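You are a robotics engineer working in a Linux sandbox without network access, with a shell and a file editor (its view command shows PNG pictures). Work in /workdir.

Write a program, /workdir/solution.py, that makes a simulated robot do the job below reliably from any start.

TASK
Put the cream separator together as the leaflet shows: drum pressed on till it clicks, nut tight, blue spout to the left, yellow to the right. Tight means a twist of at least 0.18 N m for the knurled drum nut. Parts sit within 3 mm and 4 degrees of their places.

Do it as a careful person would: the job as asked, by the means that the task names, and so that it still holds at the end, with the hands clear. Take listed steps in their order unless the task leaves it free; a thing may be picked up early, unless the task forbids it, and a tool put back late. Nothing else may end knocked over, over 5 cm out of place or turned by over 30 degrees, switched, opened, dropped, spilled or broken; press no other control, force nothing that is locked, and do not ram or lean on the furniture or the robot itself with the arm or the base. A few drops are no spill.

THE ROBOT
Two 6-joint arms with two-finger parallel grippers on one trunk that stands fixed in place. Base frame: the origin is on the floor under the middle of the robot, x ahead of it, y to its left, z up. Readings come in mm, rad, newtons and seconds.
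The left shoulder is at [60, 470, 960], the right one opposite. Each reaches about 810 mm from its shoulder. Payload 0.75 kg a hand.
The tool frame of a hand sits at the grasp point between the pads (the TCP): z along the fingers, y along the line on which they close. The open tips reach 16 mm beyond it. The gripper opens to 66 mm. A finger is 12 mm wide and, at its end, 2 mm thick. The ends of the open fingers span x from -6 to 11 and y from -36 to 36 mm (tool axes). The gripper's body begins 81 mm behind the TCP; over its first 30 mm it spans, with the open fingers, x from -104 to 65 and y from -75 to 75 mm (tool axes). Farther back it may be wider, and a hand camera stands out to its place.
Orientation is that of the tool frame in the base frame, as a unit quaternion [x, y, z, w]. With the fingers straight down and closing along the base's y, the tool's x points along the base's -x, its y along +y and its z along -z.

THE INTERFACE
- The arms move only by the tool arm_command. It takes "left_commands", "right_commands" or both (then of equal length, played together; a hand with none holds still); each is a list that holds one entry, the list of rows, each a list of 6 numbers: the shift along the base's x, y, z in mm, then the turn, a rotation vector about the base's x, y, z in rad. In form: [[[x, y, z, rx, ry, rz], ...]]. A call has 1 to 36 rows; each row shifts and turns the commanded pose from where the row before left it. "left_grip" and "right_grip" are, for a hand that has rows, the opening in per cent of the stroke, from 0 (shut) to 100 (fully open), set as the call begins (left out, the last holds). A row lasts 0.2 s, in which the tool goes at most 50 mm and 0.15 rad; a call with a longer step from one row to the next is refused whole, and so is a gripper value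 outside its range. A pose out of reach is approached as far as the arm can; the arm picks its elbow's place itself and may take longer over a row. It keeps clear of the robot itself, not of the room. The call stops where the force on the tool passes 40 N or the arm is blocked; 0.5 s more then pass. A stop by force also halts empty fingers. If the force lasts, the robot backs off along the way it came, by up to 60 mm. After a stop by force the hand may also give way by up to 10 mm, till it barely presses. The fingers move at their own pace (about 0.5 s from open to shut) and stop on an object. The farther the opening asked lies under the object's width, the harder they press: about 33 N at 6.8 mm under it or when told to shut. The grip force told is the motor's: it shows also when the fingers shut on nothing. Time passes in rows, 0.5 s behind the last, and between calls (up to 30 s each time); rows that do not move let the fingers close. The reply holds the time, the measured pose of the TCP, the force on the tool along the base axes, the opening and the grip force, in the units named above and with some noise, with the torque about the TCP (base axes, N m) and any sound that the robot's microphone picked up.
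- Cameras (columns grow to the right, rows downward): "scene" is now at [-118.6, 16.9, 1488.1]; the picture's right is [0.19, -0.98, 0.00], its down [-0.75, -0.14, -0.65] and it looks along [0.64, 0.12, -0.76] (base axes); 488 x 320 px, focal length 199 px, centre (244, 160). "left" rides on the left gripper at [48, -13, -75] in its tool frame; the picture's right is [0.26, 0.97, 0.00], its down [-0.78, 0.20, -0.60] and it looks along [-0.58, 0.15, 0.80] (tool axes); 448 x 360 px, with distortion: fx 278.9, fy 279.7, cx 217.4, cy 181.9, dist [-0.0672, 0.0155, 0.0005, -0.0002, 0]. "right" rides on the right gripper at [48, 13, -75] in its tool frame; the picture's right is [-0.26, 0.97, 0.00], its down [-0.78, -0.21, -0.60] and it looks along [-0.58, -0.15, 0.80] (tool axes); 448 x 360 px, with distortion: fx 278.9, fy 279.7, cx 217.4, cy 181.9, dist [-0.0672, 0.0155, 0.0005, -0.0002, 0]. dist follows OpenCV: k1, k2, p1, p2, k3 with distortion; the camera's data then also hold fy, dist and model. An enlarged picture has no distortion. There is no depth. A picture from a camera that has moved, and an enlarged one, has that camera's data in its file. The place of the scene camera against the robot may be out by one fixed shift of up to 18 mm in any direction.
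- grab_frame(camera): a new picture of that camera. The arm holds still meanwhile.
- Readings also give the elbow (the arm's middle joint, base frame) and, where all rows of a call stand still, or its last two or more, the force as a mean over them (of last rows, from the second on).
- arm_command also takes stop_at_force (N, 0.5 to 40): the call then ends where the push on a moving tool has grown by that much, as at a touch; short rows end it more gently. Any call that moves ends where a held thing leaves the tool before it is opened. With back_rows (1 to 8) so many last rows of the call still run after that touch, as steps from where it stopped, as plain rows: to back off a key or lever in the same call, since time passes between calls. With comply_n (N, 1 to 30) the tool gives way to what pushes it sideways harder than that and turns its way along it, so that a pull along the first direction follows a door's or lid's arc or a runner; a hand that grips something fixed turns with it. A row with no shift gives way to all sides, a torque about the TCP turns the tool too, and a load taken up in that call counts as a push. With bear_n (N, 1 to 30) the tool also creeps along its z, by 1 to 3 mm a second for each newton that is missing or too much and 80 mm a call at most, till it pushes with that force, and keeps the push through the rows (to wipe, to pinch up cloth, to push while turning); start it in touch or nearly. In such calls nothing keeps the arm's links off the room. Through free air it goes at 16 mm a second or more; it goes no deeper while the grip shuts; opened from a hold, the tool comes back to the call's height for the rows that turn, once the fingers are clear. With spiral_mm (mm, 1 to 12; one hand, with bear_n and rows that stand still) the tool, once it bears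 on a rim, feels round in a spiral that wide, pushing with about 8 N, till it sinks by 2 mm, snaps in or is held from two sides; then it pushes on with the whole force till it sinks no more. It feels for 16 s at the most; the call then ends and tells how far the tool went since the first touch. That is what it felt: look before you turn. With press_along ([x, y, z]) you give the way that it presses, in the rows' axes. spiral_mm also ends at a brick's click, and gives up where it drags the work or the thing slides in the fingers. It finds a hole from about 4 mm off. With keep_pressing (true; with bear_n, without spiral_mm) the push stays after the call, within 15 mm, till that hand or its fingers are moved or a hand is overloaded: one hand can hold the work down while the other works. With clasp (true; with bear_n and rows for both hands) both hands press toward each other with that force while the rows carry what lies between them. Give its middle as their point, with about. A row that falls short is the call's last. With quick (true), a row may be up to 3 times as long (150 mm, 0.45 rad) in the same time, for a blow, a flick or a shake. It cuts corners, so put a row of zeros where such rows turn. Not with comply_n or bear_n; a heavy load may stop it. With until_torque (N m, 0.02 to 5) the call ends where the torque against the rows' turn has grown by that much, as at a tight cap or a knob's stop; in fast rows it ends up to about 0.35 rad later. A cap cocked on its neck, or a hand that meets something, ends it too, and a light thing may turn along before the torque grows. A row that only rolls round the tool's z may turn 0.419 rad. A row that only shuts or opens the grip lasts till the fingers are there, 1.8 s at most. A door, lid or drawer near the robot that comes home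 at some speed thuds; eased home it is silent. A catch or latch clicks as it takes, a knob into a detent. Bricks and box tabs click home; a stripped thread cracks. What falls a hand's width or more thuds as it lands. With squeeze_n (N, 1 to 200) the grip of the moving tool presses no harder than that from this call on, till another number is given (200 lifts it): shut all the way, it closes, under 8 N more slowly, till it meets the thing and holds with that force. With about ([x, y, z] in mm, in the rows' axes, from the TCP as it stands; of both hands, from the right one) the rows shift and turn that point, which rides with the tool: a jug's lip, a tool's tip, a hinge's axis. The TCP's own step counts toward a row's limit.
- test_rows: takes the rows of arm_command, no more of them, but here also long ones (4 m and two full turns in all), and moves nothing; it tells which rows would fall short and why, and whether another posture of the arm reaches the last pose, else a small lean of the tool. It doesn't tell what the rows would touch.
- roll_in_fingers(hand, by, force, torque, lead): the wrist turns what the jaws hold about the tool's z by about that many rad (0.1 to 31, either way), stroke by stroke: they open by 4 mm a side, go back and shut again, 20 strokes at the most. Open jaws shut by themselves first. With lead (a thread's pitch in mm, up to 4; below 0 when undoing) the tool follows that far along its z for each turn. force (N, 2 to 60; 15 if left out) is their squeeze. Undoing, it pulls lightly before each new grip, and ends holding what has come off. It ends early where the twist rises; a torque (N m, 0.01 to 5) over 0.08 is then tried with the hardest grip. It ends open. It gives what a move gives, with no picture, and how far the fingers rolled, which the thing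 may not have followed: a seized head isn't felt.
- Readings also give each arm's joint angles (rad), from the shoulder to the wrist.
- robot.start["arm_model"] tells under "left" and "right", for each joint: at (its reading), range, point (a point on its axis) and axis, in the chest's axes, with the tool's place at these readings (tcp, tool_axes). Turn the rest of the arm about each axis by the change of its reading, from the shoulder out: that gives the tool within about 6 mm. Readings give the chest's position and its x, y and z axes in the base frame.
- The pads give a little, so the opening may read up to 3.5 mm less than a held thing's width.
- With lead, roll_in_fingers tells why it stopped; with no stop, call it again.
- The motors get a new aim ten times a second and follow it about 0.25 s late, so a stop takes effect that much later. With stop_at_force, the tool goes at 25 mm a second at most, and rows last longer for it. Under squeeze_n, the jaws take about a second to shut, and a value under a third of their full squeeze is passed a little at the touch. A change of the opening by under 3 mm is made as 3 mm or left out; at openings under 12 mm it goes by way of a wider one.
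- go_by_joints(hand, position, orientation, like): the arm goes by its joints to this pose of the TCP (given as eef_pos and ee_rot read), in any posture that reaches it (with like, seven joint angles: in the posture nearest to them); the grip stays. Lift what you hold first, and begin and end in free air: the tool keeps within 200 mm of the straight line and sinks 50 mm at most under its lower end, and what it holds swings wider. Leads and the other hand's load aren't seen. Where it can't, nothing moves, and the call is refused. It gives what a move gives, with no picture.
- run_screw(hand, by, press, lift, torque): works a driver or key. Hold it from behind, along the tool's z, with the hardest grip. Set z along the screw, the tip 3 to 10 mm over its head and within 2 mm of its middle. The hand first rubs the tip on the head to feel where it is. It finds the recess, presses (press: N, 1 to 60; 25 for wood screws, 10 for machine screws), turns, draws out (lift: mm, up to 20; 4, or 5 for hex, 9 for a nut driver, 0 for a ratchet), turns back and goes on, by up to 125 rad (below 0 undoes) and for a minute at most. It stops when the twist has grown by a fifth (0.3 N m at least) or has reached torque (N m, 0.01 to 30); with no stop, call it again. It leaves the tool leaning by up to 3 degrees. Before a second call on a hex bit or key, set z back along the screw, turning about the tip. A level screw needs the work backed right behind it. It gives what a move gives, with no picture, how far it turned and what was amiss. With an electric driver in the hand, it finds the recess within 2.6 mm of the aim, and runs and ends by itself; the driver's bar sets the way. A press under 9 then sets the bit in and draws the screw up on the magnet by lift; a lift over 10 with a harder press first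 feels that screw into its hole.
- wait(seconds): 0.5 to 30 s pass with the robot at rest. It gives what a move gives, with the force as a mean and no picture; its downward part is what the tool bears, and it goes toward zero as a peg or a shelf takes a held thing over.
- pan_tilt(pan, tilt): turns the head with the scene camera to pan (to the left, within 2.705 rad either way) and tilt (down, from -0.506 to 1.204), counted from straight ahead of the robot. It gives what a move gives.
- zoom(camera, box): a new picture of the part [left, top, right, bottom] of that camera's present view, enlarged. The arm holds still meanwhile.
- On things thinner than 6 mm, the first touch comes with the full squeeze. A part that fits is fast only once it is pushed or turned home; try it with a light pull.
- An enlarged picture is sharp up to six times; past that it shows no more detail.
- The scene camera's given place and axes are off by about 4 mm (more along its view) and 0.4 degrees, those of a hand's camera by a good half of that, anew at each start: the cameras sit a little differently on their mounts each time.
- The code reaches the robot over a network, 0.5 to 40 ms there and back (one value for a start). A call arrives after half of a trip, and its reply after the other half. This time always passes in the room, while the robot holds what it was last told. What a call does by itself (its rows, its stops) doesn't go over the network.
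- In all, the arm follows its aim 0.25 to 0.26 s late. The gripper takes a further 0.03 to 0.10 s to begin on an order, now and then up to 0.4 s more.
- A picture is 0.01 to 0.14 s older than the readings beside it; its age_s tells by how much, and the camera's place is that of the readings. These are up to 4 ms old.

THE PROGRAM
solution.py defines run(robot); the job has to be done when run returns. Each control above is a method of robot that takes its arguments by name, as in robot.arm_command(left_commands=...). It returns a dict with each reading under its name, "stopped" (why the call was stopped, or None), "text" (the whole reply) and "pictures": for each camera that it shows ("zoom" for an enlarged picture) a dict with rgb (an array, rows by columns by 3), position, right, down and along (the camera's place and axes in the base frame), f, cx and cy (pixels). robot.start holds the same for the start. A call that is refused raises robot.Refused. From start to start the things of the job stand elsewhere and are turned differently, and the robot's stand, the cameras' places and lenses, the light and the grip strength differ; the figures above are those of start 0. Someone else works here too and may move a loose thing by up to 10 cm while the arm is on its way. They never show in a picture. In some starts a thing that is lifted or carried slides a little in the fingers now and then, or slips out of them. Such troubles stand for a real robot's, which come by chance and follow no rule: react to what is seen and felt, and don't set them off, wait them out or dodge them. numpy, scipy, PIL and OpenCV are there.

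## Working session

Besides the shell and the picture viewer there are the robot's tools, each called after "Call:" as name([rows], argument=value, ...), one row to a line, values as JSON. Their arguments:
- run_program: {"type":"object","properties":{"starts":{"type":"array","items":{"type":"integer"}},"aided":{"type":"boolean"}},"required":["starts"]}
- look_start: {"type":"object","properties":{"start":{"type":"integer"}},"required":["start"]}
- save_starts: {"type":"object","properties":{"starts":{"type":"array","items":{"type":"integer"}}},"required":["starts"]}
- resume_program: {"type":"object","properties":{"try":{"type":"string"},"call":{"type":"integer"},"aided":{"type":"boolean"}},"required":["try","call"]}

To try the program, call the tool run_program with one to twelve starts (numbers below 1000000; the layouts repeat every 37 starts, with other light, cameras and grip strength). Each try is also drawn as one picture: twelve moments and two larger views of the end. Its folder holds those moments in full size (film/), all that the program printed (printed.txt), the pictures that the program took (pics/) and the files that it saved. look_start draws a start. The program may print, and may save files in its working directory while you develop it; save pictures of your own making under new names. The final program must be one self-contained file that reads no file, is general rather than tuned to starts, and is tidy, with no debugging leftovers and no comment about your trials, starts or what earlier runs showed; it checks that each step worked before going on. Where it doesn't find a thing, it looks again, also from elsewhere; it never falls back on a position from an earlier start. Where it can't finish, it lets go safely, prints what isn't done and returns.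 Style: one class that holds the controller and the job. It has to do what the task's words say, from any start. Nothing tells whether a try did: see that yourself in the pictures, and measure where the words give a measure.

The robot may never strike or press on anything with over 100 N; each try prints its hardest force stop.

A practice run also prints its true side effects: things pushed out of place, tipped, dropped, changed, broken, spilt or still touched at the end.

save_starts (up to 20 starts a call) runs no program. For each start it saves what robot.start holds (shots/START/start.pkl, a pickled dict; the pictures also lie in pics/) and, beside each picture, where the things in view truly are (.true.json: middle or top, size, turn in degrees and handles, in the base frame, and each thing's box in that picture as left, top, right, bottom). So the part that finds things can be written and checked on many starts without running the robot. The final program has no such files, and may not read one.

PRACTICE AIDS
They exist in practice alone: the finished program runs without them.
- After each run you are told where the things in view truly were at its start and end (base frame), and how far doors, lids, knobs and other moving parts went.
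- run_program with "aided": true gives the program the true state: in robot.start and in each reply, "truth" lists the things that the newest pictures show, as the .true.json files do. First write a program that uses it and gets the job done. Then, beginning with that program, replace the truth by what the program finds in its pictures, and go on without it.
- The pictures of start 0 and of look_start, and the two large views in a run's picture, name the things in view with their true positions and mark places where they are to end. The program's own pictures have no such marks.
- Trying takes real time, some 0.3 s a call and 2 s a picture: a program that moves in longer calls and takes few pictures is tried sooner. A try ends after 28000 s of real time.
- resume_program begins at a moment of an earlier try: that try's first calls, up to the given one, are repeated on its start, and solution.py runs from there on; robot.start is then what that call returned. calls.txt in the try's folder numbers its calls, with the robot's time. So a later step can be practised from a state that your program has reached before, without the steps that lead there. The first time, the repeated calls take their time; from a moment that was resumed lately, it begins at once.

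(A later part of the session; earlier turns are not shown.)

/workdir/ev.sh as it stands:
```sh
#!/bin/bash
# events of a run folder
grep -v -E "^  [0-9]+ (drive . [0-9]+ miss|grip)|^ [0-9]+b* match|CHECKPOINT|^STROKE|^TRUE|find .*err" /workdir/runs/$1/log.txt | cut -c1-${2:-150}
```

```bash
cd /workdir && cat src/k_job.py
```

```text
    # ------------------------------------------------------------ handling parts

    def tool_for(self, name, pose):
        """The tool pose that brings a held part to a pose."""
        return pose @ inv(self.pose(name)) @ self.tool(self.held[name])

    def misfit(self, name, pose):
        """How far a part is from a pose: sideways and upward in mm, leaning and turned in degrees."""
        between = inv(pose) @ self.pose(name)
        turn = abs(np.arctan2(between[1, 0], between[0, 0])) if name.endswith("spout") else 0
        return np.array([norm(between[:2, 3]), abs(between[2, 3]), np.degrees(lean(between)), np.degrees(turn)])

    def holds(self, move):
        return max(move.kind.width - 4.5, 0.9) < self.now[move.hand + "_gripper_width"] < move.kind.width + 3

    def way_out(self, move, tool):
        part = moved(self.pose(move.name), DENSE[move.name]) if move.name in self.anchor else np.zeros((1, 3))
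        return self.way_in(move.hand, tool, move.kind, self.terrain(without=move.name), part)

    def withdraw(self, move):
        """Draws the open hand back from a part."""
        outside = self.way_out(move, self.tool(move.hand))
        self.slide(move.hand, raised(self.tool(move.hand), 35) if outside is None else outside)

    def approach(self, move):
        """Brings the open hand to the planned grip, by sight; fails if the part isn't where it was."""
        name, hand = move.name, move.hand
        self.park(OTHER[hand])
        outside = self.way_out(move, move.start @ move.tool)
        if outside is None or not self.travel(hand, self.solve(hand, outside), move.kind.opening):
            return False
        outside = inv(move.start) @ outside
        for share in (0.65, 1.0):
            if not self.look(name, [hand], RESTING, NUDGED):
                self.forget(name)
                return False
            if self.misfit(name, move.start)[0] > 9:
                return False
            self.slide(hand, self.pose(name) @ outside @ twist(share * untwist(inv(outside) @ move.tool)))
        self.look(name, [hand], RESTING)
        return self.settle(hand, self.pose(name) @ move.tool)

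    def take(self, move):
        """Grips a part; tells whether the hand holds it."""
        name, hand = move.name, move.hand
        self.handled.add(name)
        self.grip(hand, 0, squeeze_n=SQUEEZES.get(name, FIRM_GRIP))
        if not self.holds(move):
            return False
        self.assume(name, self.tool(hand) @ inv(move.hold), GRIPPED, hand)
        move.start = self.pose(name)
        if move.kind.wall:
            self.loosen_turn(name, move.hold[:3, 3], 0.04)
        return True

    def lift(self, move):
        """Lifts a gripped part clear; tells whether it came along."""
        rise = self.hover_height(move.name, move.start, self.terrain(without=move.name))
        self.slide(move.hand, raised(self.tool(move.hand), rise))
        return self.holds(move) and self.look(move.name, [move.hand], HELD, SLIPPED, SLID)

    def sight(self, move, *spreads):
        """Measures a part near its goal; on the separator, together with the parts that are on already."""
        more = self.stack_pictures(["scene", OTHER[move.hand]]) if move.final else []
        return self.look(move.name, ["scene", *SIDE] if move.watched else ["scene", move.hand], *spreads,
                         around=moved(move.goal, SPARSE[move.name]), more=more)

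    def check(self, move):
        """Measures a held part against its goal; tells whether the hand still has it."""
        return self.holds(move) and self.sight(move, HELD, SLIPPED, SLID)

    def target(self, move):
        """The goal of a move, which on the separator follows what was last seen of that."""
        if move.final:
            move.goal[:2, 3] = self.seat(move.name)[:2, 3]
        return move.goal

    def align(self, move, height, near):
        """Brings the held part to within some mm of the line over its goal, by sight."""
        for _ in range(4):
            self.settle(move.hand, self.tool_for(move.name, raised(self.target(move), height)), near, 2.5)
            if not self.check(move):
                return False
            misfit = self.misfit(move.name, raised(self.target(move), height)) / (near + 0.3, 4, 1.8, 1.5)
            if misfit.max() < 1:
                break
        return misfit.max() < 2.5

    def bring(self, move):
        """Carries a held part to just over its goal."""
        name, hand = move.name, move.hand
        rise = self.hover_height(name, move.goal, self.terrain(without=name))
        for _ in range(2):
            if self.travel(hand, self.solve(hand, self.tool_for(name, raised(move.goal, rise)))):
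                break
            if not self.holds(move):
                return False
        else:
            return False
        if move.watched:
            self.watch(OTHER[hand], name)
        if not move.final:
            return self.align(move, rise, 4.0)
        return rise < GATES[name] + 13 or self.align(move, rise, 2.0)

    def gap(self, move):
        """How far a held part is over its goal."""
        return self.pose(move.name)[2, 3] - move.goal[2, 3]

    def lower(self, move):
        """Lowers a held part gently on to its goal; tells whether it got there, or into its tight fit."""
        loose = move.name in (*WIDE, "float")
        for push in (2, 6) if loose else (4, 9):
            self.slide(move.hand, self.tool_for(move.name, self.target(move)), 5.0, push=push, learn=False)
            if not self.check(move):
                return False
            if self.gap(move) < (TIGHT_FITS.get(move.name, 2.0) if move.final and not loose else 3.2):
                return True
        return False

    def press(self, move):
        """Pushes a held part into its tight fit, harder and harder, until it clicks or is seen to be home."""
        name, hand, offset = move.name, move.hand, np.zeros(3)
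        for push in range(12, 62, 6):
            before, tool = self.gap(move), self.tool_for(name, self.target(move))
            self.slide(hand, frame(offset) @ tool, push=push, learn=False)
            offset[:2] += 0.7 * (tool - self.tool(hand))[:2, 3]
            hardest = self.now["stopped"] or self.now[hand + "_contact_force"][2] > 34
            if name == "drum":
                home = self.clicks > 0
            else:
                home = self.check(move) and self.gap(move) < 2.0 and (hardest or self.gap(move) > before - 0.8)
            if home or hardest or not self.holds(move):
                break
        return home

    def off_axis(self, name):
        return (self.pose(name) - self.pose("motor"))[:2, 3]

    def nested_under(self, name):
        """The parts that a seated one draws along, once their play is used up."""
        return [] if name == "float" else [lower for lower in self.seated if lower in WIDE]

    def shift(self, move, place):
        """Moves a held part sideways in its seat."""
        pose = raised(move.goal, self.gap(move) / 2)
        pose[:2, 3] = place
        self.settle(move.hand, self.tool_for(move.name, pose), 0.7, 2.5)

    def finish(self, move):
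        """Presses a lowered part home if it fits tightly, takes the push off and centres it and those under it."""
        home = move.name not in TIGHT_FITS or self.press(move)
        self.slide(move.hand, self.tool_for(move.name, raised(move.goal, self.gap(move))), learn=False)
        for lower in self.nested_under(move.name):
            for limit in (2.3, 1.5, 1.5, 1.5, 1.5):
                if norm(self.off_axis(lower)) < limit or not self.holds(move):
                    break
                self.shift(move, self.pose(move.name)[:2, 3] - self.off_axis(lower))
                self.check(move)
        self.shift(move, self.target(move)[:2, 3])
        return home

    def insert(self, move):
        """Fits a held part into its seat, lifting it and aiming anew if it jams."""
        self.clicks = 0
        for attempt in range(3):
            if attempt:
                self.slide(move.hand, raised(self.tool(move.hand), 8))
            if not self.align(move, GATES[move.name] + 5, 0.8):
                break
            if self.lower(move):
                return self.finish(move)
            if not self.holds(move):
                break
        return False

    def entered(self, name):
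        """Whether a part stands in its seat or is on the way down into it."""
        limits = (4, TIGHT_FITS[name] + 3, 5) if name in TIGHT_FITS else (4, *FIT[1:3])
        return (self.misfit(name, self.rest(name))[:3] < limits).all()

    def sits(self, name, leeway):
        """Whether a part stands well in its seat, with the stack within a leeway of the motor's axis."""
        return ((self.misfit(name, self.rest(name)) < FIT).all() and norm(self.off_axis(name)) < leeway
                and all(norm(self.off_axis(lower)) < max(leeway, 2.6) for lower in self.nested_under(name)))

    def put_back(self, move):
        """Returns a held part to where it was taken."""
        name, hand = move.name, move.hand
        move.goal, move.final = move.start, False
        rise = self.hover_height(name, move.goal, self.terrain(without=name))
        for tool in (self.tool_for(name, move.goal), move.goal @ move.hold):
            if self.holds(move) and self.travel(hand, self.solve(hand, raised(tool, rise))):
                self.slide(hand, tool, 5.0, push=3, learn=False)
                self.slide(hand, self.tool(hand), learn=False)
                return

    def release(self, move):
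        """Lets go of whatever the hand grips, and draws it back."""
        name, hand, opening = move.name, move.hand, move.kind.opening
        if name in self.held and self.holds(move):
            self.assume(name, self.pose(name), RELEASED)
            self.loosen_turn(name, np.zeros(3), 0.0 if name in ROUND else 0.02)
        else:
            self.forget(name)
        if self.grip(hand, opening, squeeze_n=FIRM_GRIP) < opening - 5:
            self.grip(hand, move.kind.width + 1)
            self.slide(hand, raised(self.tool(hand), 6))
            self.grip(hand, opening)
        self.withdraw(move)

    def transfer(self, move):
        """Carries out a planned move; whether or not that works, the hand ends empty."""
        name = move.name
        if not self.approach(move):
            return False
        self.move = move
        if move.final and self.entered(name):
            self.watch(OTHER[move.hand], name)
            done = self.take(move) and self.check(move) and self.finish(move)
        else:
            done = (self.take(move) and self.lift(move) and self.bring(move)
                    and (self.insert(move) if move.final else self.lower(move)))
        if not done and name in self.held and not self.entered(name):
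            self.put_back(move)
        self.release(move)
        self.move = None
        if name in self.anchor and not self.sight(move, RESTING, NUDGED):
            self.forget(name)
        return done and name in self.anchor

    def put_on(self, name):
        """Sets a part on the separator, by way of the board if it has to be taken anew."""
        limit, failures, leeway = DIRECT, 0, OFF_AXIS.get(name, 2.0)
        for _ in range(10):
            self.take_stock()
            move = self.plan(name, limit, whim=2.0 * failures) if name in self.anchor else None
            if move is None and name in self.anchor and self.sits(name, 3.0):
                return self.count_as_seated(name)
            if move is None and self.search_for(name, self.overview()):
                move = self.plan(name, limit)
            if move is None:
                raise Stuck(f"no hand can bring the {name} to its place" if name in self.anchor
                            else f"the {name} was not found")
            if not self.transfer(move):
                failures += 1
            elif not move.final:
                limit = move.cost + 5
            elif self.sits(name, leeway):
                return self.count_as_seated(name)
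            else:
                leeway += 0.4
        raise Stuck(f"the {name} could not be seated")

    def free_stopper(self):
        """Moves the stopper aside if the finished stack would bar the way to it."""
        self.take_stock()
        if "stopper" in self.anchor:
            stack = [moved(self.seat(name), DENSE[name]) for name in list(SEATS)[len(self.seated):-1]]
            late = self.plan("stopper", DIRECT, stack, stack)
            if late is None or late.cost > DIRECT + 6:
                early = self.plan("stopper", 0, (), stack)
                if early and (late is None or early.cost + 6 < late.cost):
                    self.transfer(early)

    # ------------------------------------------------------------ the nut

    def rim_holds(self, hand):
        """Tool poses, in the motor's axes, that lay the open fingers on its rim; the best come first."""
        motor, terrain, found = self.pose("motor"), self.terrain(hand, without="motor"), []
        points = self.hand_points(hand, STROKE)
        for swing, tilt in itertools.product(np.radians(np.arange(-10, 61, 10)), np.radians(np.arange(40, 66, 5))):
            tool = (about(2, bearing(hand, motor) - SIDE[hand] * swing) @ frame(RIM_PLACE) @ tool_pointing(0, tilt)
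                    @ frame(-FINGER_UNDERSIDE))
            low, high = (self.solve(hand, raised(motor @ tool, rise)) for rise in (0, 30))
            if max(strain(low), strain(high)) < np.inf and self.clearance(hand, low, points, terrain.narrow) > 4:
                found.append((strain(low) - 2.5 * swing + 8 * (tilt - 0.95) ** 2, tool))
        return [tool for _, tool in sorted(found, key=lambda entry: entry[0])]

    def hold_down(self, hand):
        """Presses the motor on to the board, so that it doesn't turn with the nut; tells whether that worked."""
        for tool in self.rim_holds(hand)[:4]:
            if self.travel(hand, self.solve(hand, raised(self.pose("motor") @ tool, 30)), STROKE):
                self.look("motor", [hand], CREPT)
                self.settle(hand, raised(self.pose("motor") @ tool, 12), 1.2, 2.5)
                for push in (HOLD_DOWN / 3, HOLD_DOWN):
                    self.slide(hand, self.pose("motor") @ tool, 5.0, push=push, learn=False)
                return True
        return False

    def widest_stroke(self, hands):
        """The hand, the grip and the headings, clockwise, that turn the nut farthest in one go."""
        seat, found = self.seat("nut"), []
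        terrains = {hand: self.terrain(hand, without="nut") for hand in hands}
        for hand, kind in itertools.product(hands, grips_of("nut")[4:10]):
            points, terrain = self.hand_points(hand, kind.opening)[::3], terrains[hand]
            headings = bearing(hand, seat) + np.radians(np.arange(90, -91, -5))
            low, high = (self.solve(hand, frame(seat[:3, 3] + rise * UP) @ about(2, headings) @ kind.tools[0])
                         for rise in (0, 12))
            good = [max(strain(a), strain(b)) < 4.5 and self.clearance(hand, a, points, terrain.narrow) > 0
                    for a, b in zip(low, high)]
            runs = [[i for i, _ in run] for fine, run in itertools.groupby(enumerate(good), lambda e: e[1]) if fine]
            if runs:
                found.append(Record(name="nut", hand=hand, kind=kind, headings=headings[max(runs, key=len)]))
        return max(found, key=lambda stroke: len(stroke.headings) - stroke.kind.cost, default=None)

    def arc(self, stroke):
        """Joint angles that take a hand round the nut."""
        place = frame(self.pose("nut")[:3, 3] + UP)
        return self.solve(stroke.hand, place @ about(2, stroke.headings) @ stroke.kind.tools[0])

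    def go_round(self, stroke, index):
        """Takes the open hand round the nut to one of the stroke's headings."""
        arc = self.arc(stroke)
        here = np.argmin(norm(arc - self.q[stroke.hand], axis=1))
        self.drive(stroke.hand, arc[np.linspace(here, index, abs(index - here) + 1).round().astype(int)])

    def sight_nut(self, hand):
        """Measures the nut and the drum under it; tells whether they were seen."""
        self.loosen("motor", CREPT)
        return any(self.look("nut", cameras, SCREWED, around=moved(self.pose("cover"), SPARSE["cover"]))
                   for cameras in ([hand], ["scene", *SIDE]))

    def thread_left(self):
        return self.pose("nut")[2, 3] - self.seat("nut")[2, 3]

    def turn_nut(self, stroke, first, last, squeeze):
        """Grips the nut and turns it from one heading to another; gives the twist felt there, or None if it fails."""
        hand = stroke.hand
        self.go_round(stroke, first)
        if not self.sight_nut(hand):
            return None
        path = self.arc(stroke)[first:last + 1]
        self.settle(hand, self.links(hand, path[0])[5], 1.2, 1.8)
        self.grip(hand, 0, squeeze_n=squeeze)
        turned = self.holds(stroke) and self.drive(hand, path[1:], push=2, learn=False)
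        felt = self.now[hand + "_moment"][2]
        self.grip(hand, stroke.kind.opening)
        return felt if turned else None

    def screw_down(self, stroke):
        """Runs the nut down with a light grip and, near its seat, tries a firm one; tells whether it is tight."""
        last = len(stroke.headings) - 1
        short = max(last // 2 - 3, 0), min(last // 2 + 3, last)
        for index in short:
            self.go_round(stroke, index)
        friction = self.now[stroke.hand + "_moment"][2]
        descent = PITCH * np.ptp(stroke.headings) / (2 * PI)
        for _ in range(int((1.3 * self.thread_left() + 2) / descent)):
            if self.turn_nut(stroke, 0, last, LIGHT_GRIP) is None:
                break
            if self.thread_left() < 1.0 + descent and all(
                    (self.turn_nut(stroke, *short, FIRM_GRIP) or 0) - friction > TIGHT for _ in range(2)):
                return True
        return False

    def tighten(self):
        """Screws the nut tight with one hand while the other holds the motor down."""
        tight = False
        for attempt in range(4):
            for hand in SIDE:
                self.park(hand)
            if attempt:
                self.take_stock()
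                self.look("nut", ["scene"], (0, 0, 2, 0, 0, 0))
            if tight or attempt == 3:
                break
            stroke = self.widest_stroke(SIDE)
            if stroke and self.hold_down(OTHER[stroke.hand]):
                stroke = self.widest_stroke([stroke.hand])
            if stroke is None:
                raise Stuck("no hand can turn the nut")
            hand, middle = stroke.hand, len(stroke.headings) // 2
            outside = self.way_out(stroke, self.links(hand, self.arc(stroke)[middle])[5])
            if outside is not None and self.travel(hand, self.solve(hand, outside), stroke.kind.opening):
                if self.sight_nut(hand) and self.slide(hand, self.links(hand, self.arc(stroke)[middle])[5]):
                    tight = self.screw_down(stroke)
                    self.go_round(stroke, middle)
                self.withdraw(stroke)
        if not tight:
            raise Stuck("the nut could not be made tight")

    # ------------------------------------------------------------ the whole job

    def inspect(self):
        """Measures the parts on the outside of the stack once more."""
        self.watch("left", "yellow spout")
        more = self.stack_pictures(["scene", "left"])
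        for name in (*WIDE, "stopper"):
            self.look(name, ["scene", "left"], RELEASED, more=more)
            if (self.misfit(name, self.seat(name)) > (3, 3, 4, 4)).any() or norm(self.off_axis(name)) > 3:
                raise Stuck(f"the {name} has shifted from its place")

    def run(self):
        try:
            self.survey()
            for name in SEATS:
                if name in ("drum", "blue spout"):
                    self.free_stopper()
                self.put_on(name)
                if name == "nut":
                    self.tighten()
                    heading = self.motor_heading()
                    self.facing = heading - np.clip(heading / 2, -0.03, 0.03)
            self.inspect()
            print("The separator is put together.")
        except (Stuck, self.robot.Refused) as trouble:
            print(f"Not done: {trouble}. Still loose: {', '.join(n for n in SEATS if n not in self.seated) or 'none'}.")
            if self.move:
                if self.move.name in self.held:
                    self.put_back(self.move)
                self.release(self.move)
        for hand in SIDE:
            self.park(hand)


def run(robot):
    Assembler(robot).run()
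```

```bash
cd /workdir && cat dev.py
```

```text
"""dev wrapper: logging, overlays, checkpoints"""
import sys,os,time,pickle,traceback; sys.path.insert(0,'/workdir')
import numpy as np,cv2
from PIL import Image
import sep
from sep import *
np.set_printoptions(precision=2,suppress=True,linewidth=220)
NAMES={'separator motor':'motor','separator drum':'drum','dividing cone':'cone','drum cover':'cover','knurled drum nut':'nut','skim milk spout':'blue spout','cream spout':'yellow spout','float chamber':'chamber','milk float':'float','separator bowl':'bowl','milk stopper':'stopper','dairy board':'board'}
LOG=open('log.txt','w') if os.path.basename(os.getcwd())!='workdir' else sys.stdout
def log(*a): print(*a,file=LOG,flush=True)
class Spy:
    def __init__(s,robot,n=0): s.r=robot; s.n=n; s.start=robot.start; s.Refused=robot.Refused; s.truth={}; s.rec=[]; s.note(robot.start)
    def note(s,r):
        for t in r.get('truth') or []:
            if t['name'] in NAMES: s.truth[NAMES[t['name']]]=t
    def __getattr__(s,k):
        f=getattr(s.r,k)
        def g(**kw):
            s.n+=1; t=time.time(); r=f(**kw); s.note(r); r['real']=time.time()-t
            s.rec.append((s.n,k,kw,{a:b for a,b in r.items() if a not in('pictures','truth','arm_model')}))
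            extra=[l for l in r['text'].split('\n') if not l.startswith(('t:','left_','right_','chest','head')) and 'joints allow' not in l] if k not in('zoom','grab_frame') else []
            if r.get('stopped') or extra: log(f'   !{s.n} {k}',r.get('stopped'),' | '.join(extra)[:300])
            return r
        return g
def ov(a,pic,views):
    im=pic.rgb.copy(); sc=1 if im.shape[1]>600 else 2
    im=cv2.resize(im,None,fx=sc,fy=sc,interpolation=cv2.INTER_CUBIC)
    for v in views:
        if v.pic is pic:
            for p in (a.traced(v,a.state)[0]+.5)*sc-.5: cv2.circle(im,tuple(np.round(p*16).astype(int)),14,(0,255,0) if v.quality>MATCHED else (255,0,0),-1,cv2.LINE_AA,4)
    return im
def fmt(u): return '[%.1f %.1f %.1f|%.1f %.1f %.1f]'%(*u[:3],*np.degrees(u[3:]))
class Dev(Assembler):
    quiet=0; shots=0
    def rel(s,n):
        P=s.pose(n); M=s.pose('motor'); a=P[:3,2]
        return '(%.1f %.1f %.1f tilt %.1f %.1f%s)'%(*(P-M)[:3,3],np.degrees(np.arcsin(a[0])),np.degrees(np.arcsin(a[1])),'' if n in ROUND else ' yaw %.1f'%np.degrees(np.arctan2(P[1,0],P[0,0])))
    def err(s,n):
        T=s.robot.truth
        if n not in T or 'motor' not in T: return ''
        L=SKINS[n]; c=moved(s.pose(n),(L.max(0)+L.min(0))/2); o=np.array([*T['motor']['centre'][:2],758])-s.pose('motor')[:3,3]
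        return 'err%s tt%s'%((c+o-T[n]['centre']).round(1),T[n]['tilt'])
    def match(s,pics,name):
        pre=pickle.dumps(s.pack()); s._v=[]; q=super().match(pics,name); n=s.robot.n; tag=f'{n:04d}'
        while os.path.exists(f'ov/{tag}.pkl'): tag+='b'
        os.makedirs('ov',exist_ok=True); pickle.dump((pre,[{**{k:getattr(p,k) for k in('camera','given','rgb','bend','focal','centre')}} for p in pics],name),open(f'ov/{tag}.pkl','wb'))
        for p in pics: Image.fromarray(ov(s,p,s._v)).save(f'ov/{tag}_{p.camera}.jpg',quality=88)
        log(f' {tag} match {name} q'+'/'.join('%.2f'%x for x in q),' '.join(p.camera[0].upper()+':'+','.join(f'{v.name[:3]}{v.quality*100:.0f}'+(f'/{len(v.points)}' if v.name==name else '') for v in s._v if v.pic is p and (v.name==name or v.quality<.5)) for p in pics),s.rel(name) if name in s.anchor else '',s.err(name) if name in s.anchor else '')
        return q
    def fit(s,pics,names):
        s._v=super().fit(pics,names); return s._v
    def find(s,name,*a,**k):
        t=time.time(); e=super().find(name,*a,**k); log(f' {s.robot.n} find {name} {e:.1f} {time.time()-t:.0f}s',s.rel(name) if e and 'motor' in s.anchor else '',s.err(name) if e and 'motor' in s.anchor else ''); return e
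    def drive(s,hand,path,*a,**k):
        r=super().drive(hand,path,*a,**k); want=s.links(hand,path[-1])[5]; T=s.tool(hand)
        log(f'  {s.robot.n} drive {hand[0]} {len(path)}{"" if r else " FAILED"} miss',fmt(np.r_[(T-want)[:3,3],untwist(T@inv(want))[3:]]),'F',np.round(s.now[hand+'_contact_force']).astype(int),'w%.1f'%s.now[hand+'_gripper_width'],k or ''); return r
    def grip(s,hand,opening,**k):
        w=super().grip(hand,opening,**k); log(f'  {s.robot.n} grip {hand[0]} {opening:.0f} -> {w} f{s.now[hand+"_grasp_force"]}'); return w
    def route(s,*a,**k):
        t=time.time(); r=super().route(*a,**k)
        if r is None or time.time()-t>2: log('  route',a[0],r is not None,'%.1fs'%(time.time()-t))
        return r
    def plan(s,name,*a,**k):
        t=time.time(); m=super().plan(name,*a,**k)
        if m is None: log('PLAN',name,None)
        else:
            T=s.pose(name)@m.tool if name in s.anchor else m.tool; G=m.goal@m.hold; f=lambda T:np.degrees(np.arccos(-T[2,2]))
            log(f'PLAN {name} {m.hand} w{m.kind.width:.0f} tilt {f(T):.0f}->{f(G):.0f} final {m.final} cost {m.cost:.1f} {time.time()-t:.1f}s')
        return m
    def transfer(s,m):
        s.checkpoint(m.name[:3]+str(s.robot.n)); r=super().transfer(m); log('TRANSFER',m.name,r,s.misfit(m.name,s.rest(m.name)) if m.name in s.anchor and m.final else ''); tr(s,m.name); return r
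    def motor_heading(s):
        r=super().motor_heading(); log('HEADING %.1f'%np.degrees(r)); tr(s,'nut'); return r
    def turn_nut(s,st,*a):
        r=super().turn_nut(st,*a); T=s.robot.truth
        o=OTHER[st.hand]; log('STROKE',a,r,'h%.1f'%(s.pose('nut')-s.pose('motor'))[2,3],*([f"rel {(T['nut']['yaw']-T['motor']['yaw'])%360:.0f} z{T['nut']['centre'][2]:.0f} motor {T['motor']['centre'][:2]} {T['motor']['yaw']:.0f}"] if 'nut' in T and 'motor' in T else []),'helper',np.round(s.now[o+'_contact_force']).astype(int),(s.tool(o)-s.pose('motor'))[:3,3].round(1)); return r
    def tighten(s): s.checkpoint('tighten'); return super().tighten()
    def astray(s,p):
        r=super().astray(p)
        if r: log(f' {s.robot.n} ASTRAY',r,[(v.name[:3],round(v.quality,2),len(v.points)) for v in s._v if v.name in r]); os.makedirs('ov',exist_ok=True); Image.fromarray(ov(s,p,s._v)).save(f'ov/{s.robot.n:04d}_astray.jpg',quality=85)
        return r
    def pack(s): return {k:v for k,v in vars(s).items() if k not in('robot','_v','plain')}
    def checkpoint(s,tag):
        s.read(s.robot.wait(seconds=0.5)); log(f'CHECKPOINT {tag} call {s.robot.n}')
        pickle.dump((s.pack(),s.plain,s.robot.n,s.robot.truth),open(f'ck_{tag}.pkl','wb'))
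def _wrap(k):
    def f(s,*a,**kw):
        r=getattr(Assembler,k)(s,*a,**kw)
        if not r or k in('press',): log(f' {s.robot.n} {k.upper()}',r)
        return r
    setattr(Dev,k,f)
for k in('hold_down','approach','take','lift','finish','bring','align','lower','press','insert','put_back','search_for','watch','travel','settle'): _wrap(k)
def start(robot,cls=Dev,resume=None):
    if resume is None: return cls(Spy(robot))
    d,plain,n,truth=pickle.load(open(resume,'rb')); a=cls.__new__(cls); vars(a).update(d); a.plain=plain; a.robot=Spy(robot,n); a.robot.truth={**truth,**a.robot.truth}; a.read(robot.start); return a
def guarded(a,f):
    t=time.time()
    try: f(a)
    except Exception: log(traceback.format_exc()); print('CRASH',traceback.format_exc()[-400:])
    pickle.dump(a.robot.rec,open('rec.pkl','wb')); R=a.robot.rec; T=[e[3]['t'] for e in R if 't' in e[3]] or [0]; log('END calls',a.robot.n,'real %.0fs sim %.0fs cpu %.0fs'%(time.time()-t,T[-1]-T[0],time.process_time()),{k:(sum(e[1]==k for e in R),round(sum(e[3]['real'] for e in R if e[1]==k))) for k in {e[1] for e in R}})
def tr(a,n):
    T=a.robot.truth
    if n not in T or 'motor' not in T: return
    M=np.array([*T['motor']['centre'][:2],758]); t=T[n]; L=SKINS[n]
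    P=frame(t['centre'],(0,0,np.radians(t['yaw'])))@frame(-(L.max(0)+L.min(0))/2)
    log('TRUE',n,(P[:3,3]-M).round(1),'yaw',t['yaw'],'tilt',t['tilt'],'foot',np.array(t['foot_top_z'])-758,'motor',T['motor']['centre'],T['motor']['yaw'])
```

```bash
cd /workdir && ./ev.sh 036_start62 170 | head -60; grep -n "match" runs/036_start62/log.txt | grep -E "blue|yellow" | cut -c1-220
```

```text
 10 find leaflet 4.5 4s (197.3 -279.0 -7.0 tilt 29.6 6.3 yaw 12.2) 
PLAN stopper left w9 tilt 23->68 final False cost 24.3 4.5s
PLAN stopper right w9 tilt 21->24 final False cost 18.7 5.3s
PLAN blue spout right w3 tilt 0->0 final True cost 0.6 0.1s
TRANSFER blue spout True [0.68 0.43 0.1  0.  ]
PLAN yellow spout right w50 tilt 7->8 final True cost 0.4 0.1s
TRANSFER yellow spout True [0.28 0.53 0.33 1.62]
PLAN chamber right w3 tilt 7->8 final True cost 0.1 0.1s
TRANSFER chamber True [0.66 0.74 0.23 0.  ]
PLAN float right w43 tilt 37->38 final True cost 0.8 0.1s
TRANSFER float True [0.5  0.34 0.37 0.  ]
EST [('blu', array([0.7, 0.1])), ('yel', array([ 0.1, -0.1])), ('cha', array([-0.1, -0.6])), ('flo', array([ 0.4, -0.2]))]
TRU [('blu', array([4., 0.]), 175.0), ('yel', array([1., 0.]), 2.0), ('cha', array([ 0., -1.]), -121.0), ('flo', array([0., 0.]), 103.0)]
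PLAN float right w43 tilt 15->15 final True cost 0.1 0.1s
TRANSFER float True [0.38 0.24 0.39 0.  ]
EST [('blu', array([0.9, 0.3])), ('yel', array([0.1, 0.6])), ('cha', array([-0.6,  0.8])), ('flo', array([-0.4,  0. ]))]
TRU [('blu', array([4., 1.]), 175.0), ('yel', array([1., 1.]), 2.0), ('cha', array([-1.,  1.]), -121.0), ('flo', array([-1.,  0.]), 103.0)]
PLAN bowl left w4 tilt 0->0 final False cost 8.3 0.3s
TRANSFER bowl True 
PLAN bowl right w4 tilt 23->23 final True cost 0.3 0.1s
TRANSFER bowl True [1.17 0.45 0.05 0.  ]
EST [('blu', array([0.7, 0.2])), ('yel', array([-0. ,  0.6])), ('cha', array([-0.3,  0. ])), ('flo', array([-0. , -0.8])), ('bow', array([ 1. , -0.2]))]
TRU [('blu', array([4., 1.]), 175.0), ('yel', array([1., 1.]), 2.0), ('cha', array([-1.,  0.]), -122.0), ('flo', array([-1., -1.]), 103.0), ('bow', array([0., 0.]), -108.
PLAN bowl right w4 tilt 15->15 final True cost 0.1 0.1s
EST [('blu', array([ 1. , -1.1])), ('yel', array([ 0.6, -1.3])), ('cha', array([ 0.9, -2.6])), ('flo', array([ 1.2, -3.4]))]
TRU [('blu', array([4., 0.]), 175.0), ('yel', array([ 2., -1.]), 2.0), ('cha', array([ 0., -3.]), -122.0), ('flo', array([ 1., -3.]), 102.0)]
EST [('blu', array([ 1.7, -1.8])), ('yel', array([ 1.3, -2. ])), ('cha', array([ 2.3, -3.5])), ('flo', array([ 2.6, -4.3]))]
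TRU [('blu', array([ 3., -1.]), 176.0), ('yel', array([ 2., -2.]), 2.0), ('cha', array([ 1., -3.]), -123.0), ('flo', array([ 1., -3.]), 102.0)]
SITS False
EST [('blu', array([ 1.3, -1.2])), ('yel', array([ 1., -1.])), ('cha', array([0.5, 0.1])), ('flo', array([ 0.9, -0.8])), ('bow', array([-0.5,  1.3]))]
TRU [('blu', array([ 3., -1.]), 176.0), ('yel', array([ 2., -1.]), 2.0), ('cha', array([0., 0.]), -123.0), ('flo', array([0., 0.]), 102.0), ('bow', array([0., 1.]), -108.
PLAN stopper right w44 tilt 45->45 final True cost 2.8 0.4s
  route right False 0.3s
 508 TRAVEL False
  route right False 0.3s
 508 TRAVEL False
 508 BRING False
 511 PUT_BACK None
TRANSFER stopper False 
PLAN stopper left w9 tilt 41->41 final False cost 17.7 2.6s
TRANSFER stopper True 
PLAN stopper right w44 tilt 18->18 final False cost 14.6 2.8s
TRANSFER stopper True 
PLAN stopper right w44 tilt 38->55 final True cost 3.1 0.3s
 646 PRESS True
TRANSFER stopper True [0.87 0.54 0.9  0.  ]
EST [('blu', array([ 0.5, -1.2])), ('yel', array([ 0.8, -0.9])), ('cha', array([0.5, 0. ])), ('flo', array([ 0.9, -0.5])), ('bow', array([-0.6,  1.6])), ('sto', array([-0
TRU [('blu', array([ 3., -1.]), 176.0), ('yel', array([ 2., -1.]), 2.0), ('cha', array([0., 0.]), -123.0), ('flo', array([0., 0.]), 102.0), ('bow', array([0., 1.]), -108.
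END calls 675 real 1107s sim 600s cpu 89s {'grab_frame': (80, 36), 'wait': (11, 14), 'arm_command': (268, 817), 'pan_tilt': (1, 1), 'zoom': (315, 129)}
36: 0040 match blue spout q0.85 R:blu85/210 (39.0 -200.4 -0.2 tilt 0.1 0.0 yaw -0.1) err[-1.  -0.6 -0.1] tt0
38: 0042 match blue spout q0.82 R:blu82/191 (39.1 -200.3 -0.2 tilt 0.1 -0.0 yaw -0.1) err[-1.  -0.6 -0.2] tt0
40: 0044 match blue spout q0.82 R:blu82/152 (39.2 -200.2 -0.2 tilt 0.1 -0.0 yaw -0.1) err[-0.9 -0.5 -0.2] tt0
45: 0049 match blue spout q0.81 R:blu81/117 (39.4 -200.5 13.1 tilt 0.1 -0.4 yaw 0.8) err[-1.   0.1 -0.2] tt1
50: 0058 match blue spout q0.74/0.87 S:blu84/108,blu83/39 L:blu76/413,blu89/80 R:mot40,boa5,blu36/116 S:blu85/97,blu73/36 L:blu81/238,blu92/82 (-0.2 1.1 131.8 tilt 0.1 -0.5 yaw -179.5) err[ 0.5  0.2 -0.8] tt1
51: 0063 match blue spout q0.75/0.86 S:blu84/111,blu79/40 L:blu78/412,blu91/80 R:mot43,boa7,blu30/117 S:blu85/96,blu73/36 L:blu84/247,blu91/82 (-0.3 1.1 131.8 tilt 0.2 -0.5 yaw -179.5) err[ 0.4  0.2 -0.8] tt1
52: 0068 match blue spout q0.75/0.87 S:blu83/112,blu81/40 L:blu77/412,blu91/80 R:mot46,boa6,blu30/119 S:blu85/96,blu73/36 L:blu84/249,blu91/82 (-0.4 1.1 131.8 tilt 0.2 -0.5 yaw -179.5) err[ 0.4  0.2 -0.8] tt1
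53: 0073 match blue spout q0.33/0.53 S:blu40/113,blu51/40 L:blu33/412,blu57/80 R:mot35,boa24,blu27/120 S:blu41/97,blu50/37 L:blu30/251,blu50/82 (-0.7 1.4 131.4 tilt 0.3 -0.8 yaw -179.3) err[0.9 1.4 1.9] tt1
54: 0073b match blue spout q0.72/0.76 S:blu78/118,blu83/48 L:blu76/411,blu91/80 R:mot37,boa22,blu21/131 S:blu87/103,blu62/44 L:blu82/270,blu64/81 (-1.3 -0.1 129.2 tilt 0.8 -0.4 yaw -179.7) err[ 0.7  0.  -0.4] tt1
56: 0079 match blue spout q0.30/0.66 S:blu39/75,blu32/37 L:blu31/390,blu82/80 R:mot44,boa3,blu10/124 S:blu38/68,blu32/34 L:blu32/320,blu81/79 (1.0 -1.2 110.5 tilt 0.2 -0.2 yaw 180.0) err[ 0.1 -1.  -2.3] tt1
57: 0079b match blue spout q0.83/0.89 S:blu84/65,blu77/37 L:blu79/401,blu95/80 R:mot32,boa9,blu78/113 S:blu89/59,blu74/34 L:blu87/322,blu95/79 (1.6 -0.2 113.3 tilt -0.5 0.3 yaw -179.8) err[0.3 0.2 0.1] tt1
64: 0090 match blue spout q0.80/0.88 S:blu80/220,blu76/46 L:blu77/438,blu94/80 R:mot39,boa25,sto46,blu84/196 S:blu81/195,blu74/42 L:blu82/369,blu96/80 (0.6 0.2 111.6 tilt 0.1 0.1 yaw -180.0) err[ 0.7  0.5 -0.4] tt0
72: 0101 match yellow spout q0.82/0.50 R:yel82/259,yel50/25 (-153.7 -260.2 0.0 tilt 0.0 0.0 yaw -19.7) err[-0.8 -0.3  0.1] tt0
73: 0101b match yellow spout q0.60/0.95 R:yel60/260,yel95/24 (-154.3 -260.6 0.7 tilt 0.8 2.1 yaw -20.8) err[-1.8  0.2  2.1] tt0
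75: 0103 match yellow spout q0.59 R:yel59/287,yel99/9 (-154.3 -260.5 0.6 tilt 0.7 1.8 yaw -20.8) err[-1.8  0.3  1.8] tt0
77: 0105 match yellow spout q0.60 R:yel60/301 (-154.2 -260.4 0.6 tilt 0.6 1.8 yaw -20.8) err[-1.7  0.3  1.8] tt0
83: 0111 match yellow spout q0.68 R:yel68/266 (-156.4 -260.8 13.1 tilt 0.4 0.9 yaw -20.8) err[-1.   0.6  0.7] tt1
89: 0121 match yellow spout q0.78/0.89 S:yel89/210,yel89/40 L:yel70/279 R:yel66/264 S:yel91/176,yel88/32 L:yel79/223 (1.1 0.8 150.0 tilt 0.2 -0.5 yaw 0.6) err[ 0.4  0.7 -0.2] tt1
91: 0127 match yellow spout q0.77/0.92 S:yel87/192,yel91/40 L:yel74/233 R:mot39,yel64/263 S:yel89/160,yel93/32 L:yel81/199 (0.6 -1.0 137.4 tilt 0.1 0.4 yaw 0.1) err[ 0.6  0.1 -0.4] tt0
95: 0135 match yellow spout q0.83/0.56 S:blu30,yel88/290,yel87/38 L:blu0,yel76/399,yel13/23 R:yel82/260,yel0/24 S:blu25,yel91/245,yel92/32 L:blu1,yel82/316 (0.7 -0.5 137.5 tilt 0.2 0.3 yaw 1.6) err[ 0.7 -0.3 -0.3] tt0
450: 0659 match blue spout q0.88/0.12 S:blu93/66,blu30/46 L:blu81/83,blu0/85 S:blu95/38,blu43/26 L:blu88/50,blu0/55 (0.6 -1.2 112.0 tilt 0.2 0.4 yaw -178.3) err[-3.5  0.2 -0.2] tt0
451: 0661 match yellow spout q0.88/0.73 S:blu30,yel85/55,yel71/37 L:blu0,yel91/81 S:blu44,yel94/31,yel75/21 L:blu1,yel84/46 (0.8 -0.8 137.9 tilt 0.1 0.3 yaw 1.5) err[-0.3  0.3  0.1] tt0
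```

```bash
cd /workdir && sed -n 55,100p runs/036_start62/log.txt | cut -c1-250
```

```text
  74 drive r 3 miss [1.0 -1.4 -1.7|-0.5 0.2 0.0] F [1 0 1] w1.2 {'push': 2, 'learn': False}
 0079 match blue spout q0.30/0.66 S:blu39/75,blu32/37 L:blu31/390,blu82/80 R:mot44,boa3,blu10/124 S:blu38/68,blu32/34 L:blu32/320,blu81/79 (1.0 -1.2 110.5 tilt 0.2 -0.2 yaw 180.0) err[ 0.1 -1.  -2.3] tt1
 0079b match blue spout q0.83/0.89 S:blu84/65,blu77/37 L:blu79/401,blu95/80 R:mot32,boa9,blu78/113 S:blu89/59,blu74/34 L:blu87/322,blu95/79 (1.6 -0.2 113.3 tilt -0.5 0.3 yaw -179.8) err[0.3 0.2 0.1] tt1
  80 drive r 1 miss [-0.5 -0.5 0.8|-0.2 0.3 -0.3] F [ 0  1 -1] w1.2 {'learn': False}
  81 drive r 1 miss [1.0 0.8 0.2|0.2 -0.2 -0.2] F [ 6  6 -1] w1.2 
  82 drive r 1 miss [-0.7 -0.5 -0.2|-0.2 0.2 0.1] F [ 2  3 -1] w1.2 
  83 drive r 1 miss [0.8 0.1 -0.3|0.1 -0.2 -0.1] F [5 5 0] w1.2 
  84 grip r 22 -> 22.2 f0.1
  85 drive r 6 miss [-0.9 -1.6 -2.1|-0.4 0.1 -0.2] F [ 0  0 -4] w22.2 
 0090 match blue spout q0.80/0.88 S:blu80/220,blu76/46 L:blu77/438,blu94/80 R:mot39,boa25,sto46,blu84/196 S:blu81/195,blu74/42 L:blu82/369,blu96/80 (0.6 0.2 111.6 tilt 0.1 0.1 yaw -180.0) err[ 0.7  0.5 -0.4] tt0
TRANSFER blue spout True [0.68 0.43 0.1  0.  ]
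TRUE blue spout [  0.   -0.3 112. ] yaw -180.0 tilt 0 foot [112. 144.] motor [515.0, -125.0, 820.0] -90.0
PLAN yellow spout right w50 tilt 7->8 final True cost 0.4 0.1s
CHECKPOINT yel96 call 97
  98 drive l 6 miss [2.2 -1.2 -0.2|-0.0 0.3 -0.0] F [2 2 3] w66.0 
  99 grip r 65 -> 65.1 f0.0
  100 drive r 6 miss [2.4 -2.5 1.5|-0.2 0.1 -0.5] F [2 0 2] w65.1 
 0101 match yellow spout q0.82/0.50 R:yel82/259,yel50/25 (-153.7 -260.2 0.0 tilt 0.0 0.0 yaw -19.7) err[-0.8 -0.3  0.1] tt0
 0101b match yellow spout q0.60/0.95 R:yel60/260,yel95/24 (-154.3 -260.6 0.7 tilt 0.8 2.1 yaw -20.8) err[-1.8  0.2  2.1] tt0
  102 drive r 5 miss [1.6 -0.3 -1.7|-0.1 0.7 -0.0] F [-3 -2  1] w65.1 
 0103 match yellow spout q0.59 R:yel59/287,yel99/9 (-154.3 -260.5 0.6 tilt 0.7 1.8 yaw -20.8) err[-1.8  0.3  1.8] tt0
  104 drive r 2 miss [3.2 0.9 -0.5|-0.1 0.2 -0.1] F [2 1 2] w65.1 
 0105 match yellow spout q0.60 R:yel60/301 (-154.2 -260.4 0.6 tilt 0.6 1.8 yaw -20.8) err[-1.7  0.3  1.8] tt0
  106 drive r 1 miss [2.3 1.1 0.3|0.1 0.0 -0.4] F [ 5  1 -2] w65.1 
  107 drive r 1 miss [2.2 0.6 0.2|-0.0 -0.2 -0.0] F [ 3  1 -2] w65.1 
  108 drive r 1 miss [-0.2 -0.0 -0.6|0.1 0.1 0.1] F [ 4  1 -2] w65.1 
  109 grip r 0 -> 48.8 f33.3
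  110 drive r 2 miss [-1.6 -0.5 -1.5|-0.0 0.4 -0.1] F [-1  0 -4] w48.8 
 0111 match yellow spout q0.68 R:yel68/266 (-156.4 -260.8 13.1 tilt 0.4 0.9 yaw -20.8) err[-1.   0.6  0.7] tt1
  112 drive r 17 miss [-2.0 1.0 4.8|0.3 -0.4 0.3] F [1 1 1] w48.8 
  113 drive l 3 miss [1.9 1.4 -0.1|-0.2 -0.0 0.2] F [-7  4 -3] w66.0 
  114 drive r 2 miss [-1.3 1.8 -0.1|-0.1 0.2 0.3] F [-9 -6 -2] w48.8 
  115 drive r 1 miss [-0.3 0.9 -1.3|0.1 0.1 -0.0] F [9 8 0] w48.8 
  116 drive r 1 miss [0.5 0.6 0.2|0.1 -0.2 0.1] F [10  8  0] w48.8 
 0121 match yellow spout q0.78/0.89 S:yel89/210,yel89/40 L:yel70/279 R:yel66/264 S:yel91/176,yel88/32 L:yel79/223 (1.1 0.8 150.0 tilt 0.2 -0.5 yaw 0.6) err[ 0.4  0.7 -0.2] tt1
  122 drive r 2 miss [0.3 -0.9 -0.7|-0.3 0.4 0.1] F [6 3 7] w48.8 {'push': 2, 'learn': False}
 0127 match yellow spout q0.77/0.92 S:yel87/192,yel91/40 L:yel74/233 R:mot39,yel64/263 S:yel89/160,yel93/32 L:yel81/199 (0.6 -1.0 137.4 tilt 0.1 0.4 yaw 0.1) err[ 0.6  0.1 -0.4] tt0
  128 drive r 1 miss [-0.4 -0.7 -0.0|-0.3 0.0 0.1] F [ 5  2 -2] w48.8 {'learn': False}
  129 grip r 65 -> 64.8 f0.1
  130 drive r 6 miss [-0.2 -2.1 -1.0|-0.3 0.3 -0.1] F [ 0  0 -3] w64.8 
 0135 match yellow spout q0.83/0.56 S:blu30,yel88/290,yel87/38 L:blu0,yel76/399,yel13/23 R:yel82/260,yel0/24 S:blu25,yel91/245,yel92/32 L:blu1,yel82/316 (0.7 -0.5 137.5 tilt 0.2 0.3 yaw 1.6) err[ 0.7 -0.3 -0.3] tt0
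TRANSFER yellow spout True [0.28 0.53 0.33 1.62]
TRUE yellow spout [ -0.2  -0.1 138. ] yaw 2.0 tilt 0 foot [138. 170.] motor [515.0, -125.0, 820.0] -90.0
PLAN chamber right w3 tilt 7->8 final True cost 0.1 0.1s
CHECKPOINT cha141 call 142
  143 drive l 3 miss [-0.8 1.2 1.1|-0.0 0.2 -0.2] F [2 0 2] w66.0 
```

```bash
cd /workdir && ls runs/036_start62/ov | grep -E "^(0127|0135|0659)" ; sed -n 440,456p runs/036_start62/log.txt | cut -c1-250; cat mont.py
```

```text
0127.pkl
0127_left.jpg
0127_right.jpg
0127_scene.jpg
0135.pkl
0135_left.jpg
0135_right.jpg
0135_scene.jpg
0659.pkl
0659_left.jpg
0659_scene.jpg
  641 drive r 1 miss [0.7 -1.3 -1.3|0.1 0.1 -0.4] F [ 0 -2 16] w42.8 {'push': 24, 'learn': False}
 0646 match stopper q0.86/0.57 S:blu27 L:sto83/66 R:sto96/28,sto57/48 S:blu38 L:blu16,sto84/34 (-0.8 1.0 207.3 tilt 0.1 -0.0 yaw 89.6) err[ 0.3  0.  -0.6] tt0
 646 PRESS True
  647 drive r 1 miss [0.0 -0.2 0.6|0.0 0.1 -0.1] F [2 4 0] w42.8 {'learn': False}
  648 grip r 64 -> 63.8 f0.0
  649 drive r 6 miss [0.1 -0.8 -0.5|0.3 0.1 -0.0] F [4 5 1] w63.8 
 0654 match stopper q0.82/0.61 S:blu29,sto77/13 L:sto84/73,sto72/54 R:sto86/27,sto48/78 S:blu42,sto62/8 L:blu17,sto83/38,sto77/25 (-1.2 2.0 208.0 tilt 0.7 -0.6 yaw 89.9) err[0.4 0.5 0. ] tt0
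TRANSFER stopper True [0.87 0.54 0.9  0.  ]
TRUE stopper [ -1.    1.  207.9] yaw 89.0 tilt 0 foot [208. 312.] motor [515.0, -125.0, 820.0] -90.0
  655 drive l 3 miss [0.3 0.9 3.1|-0.1 -0.4 0.3] F [1 0 2] w65.5 
 0659 match blue spout q0.88/0.12 S:blu93/66,blu30/46 L:blu81/83,blu0/85 S:blu95/38,blu43/26 L:blu88/50,blu0/55 (0.6 -1.2 112.0 tilt 0.2 0.4 yaw -178.3) err[-3.5  0.2 -0.2] tt0
 0661 match yellow spout q0.88/0.73 S:blu30,yel85/55,yel71/37 L:blu0,yel91/81 S:blu44,yel94/31,yel75/21 L:blu1,yel84/46 (0.8 -0.8 137.9 tilt 0.1 0.3 yaw 1.5) err[-0.3  0.3  0.1] tt0
 0663 match chamber q0.77 S:blu31,cha91/76 L:cha71/178 S:blu44,cha89/44 L:blu1,cha73/111 (0.5 -0.0 163.9 tilt -0.3 0.7) err[0.4 0.2 0.1] tt0
 0665 match bowl q0.76 S:blu32,bow75/167 L:bow68/122,sto50 S:blu44,bow85/133 L:blu1,bow76/97 (-0.5 1.6 200.2 tilt 0.1 0.0) err[-0.5  0.6  0.2] tt0
 0667 match stopper q0.73 S:blu38,sto80/13 L:sto63/13 S:blu45,sto62/8 L:blu1 (-0.8 1.4 207.8 tilt -0.0 0.3 yaw 90.1) err[ 0.2  0.7 -0.1] tt0
  668 drive l 3 miss [1.8 -0.1 -0.9|-0.1 0.5 -0.4] F [3 1 2] w65.5 
  669 drive r 3 miss [2.3 1.5 -0.2|-0.4 -0.1 0.0] F [3 0 2] w63.8 
import sys
from PIL import Image, ImageDraw
# usage: mont.py out cols scale files...
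out=sys.argv[1]; cols=int(sys.argv[2]); sc=float(sys.argv[3]); fs=sys.argv[4:]
ims=[Image.open(f).convert('RGB') for f in fs]
ims=[im.resize((int(im.width*sc),int(im.height*sc)),Image.LANCZOS) for im in ims]
w=max(i.width for i in ims); h=max(i.height for i in ims)
rows=(len(ims)+cols-1)//cols
M=Image.new('RGB',(w*cols,h*rows))
d=ImageDraw.Draw(M)
for k,im in enumerate(ims):
    M.paste(im,((k%cols)*w,(k//cols)*h)); d.text(((k%cols)*w+2,(k//cols)*h+2),'/'.join(fs[k].split('/')[-1:]),fill=(255,255,0))
M.save(out)
```

```bash
cd /workdir && python mont.py v/m.png 3 0.62 runs/036_start62/ov/0127_{scene,left,right}.jpg runs/036_start62/ov/0135_{scene,left,right}.jpg; cat runs/036_start62/printed.txt | head -20; ls runs/036_start62
```

```text
calls.txt
ck_blu36.pkl
ck_bow298.pkl
ck_bow329.pkl
ck_cha141.pkl
ck_flo195.pkl
ck_flo255.pkl
ck_sto489.pkl
ck_sto522.pkl
ck_sto555.pkl
ck_sto589.pkl
ck_yel96.pkl
film
film.png
log.txt
ov
pics
printed.txt
rec.pkl
solution.py
```

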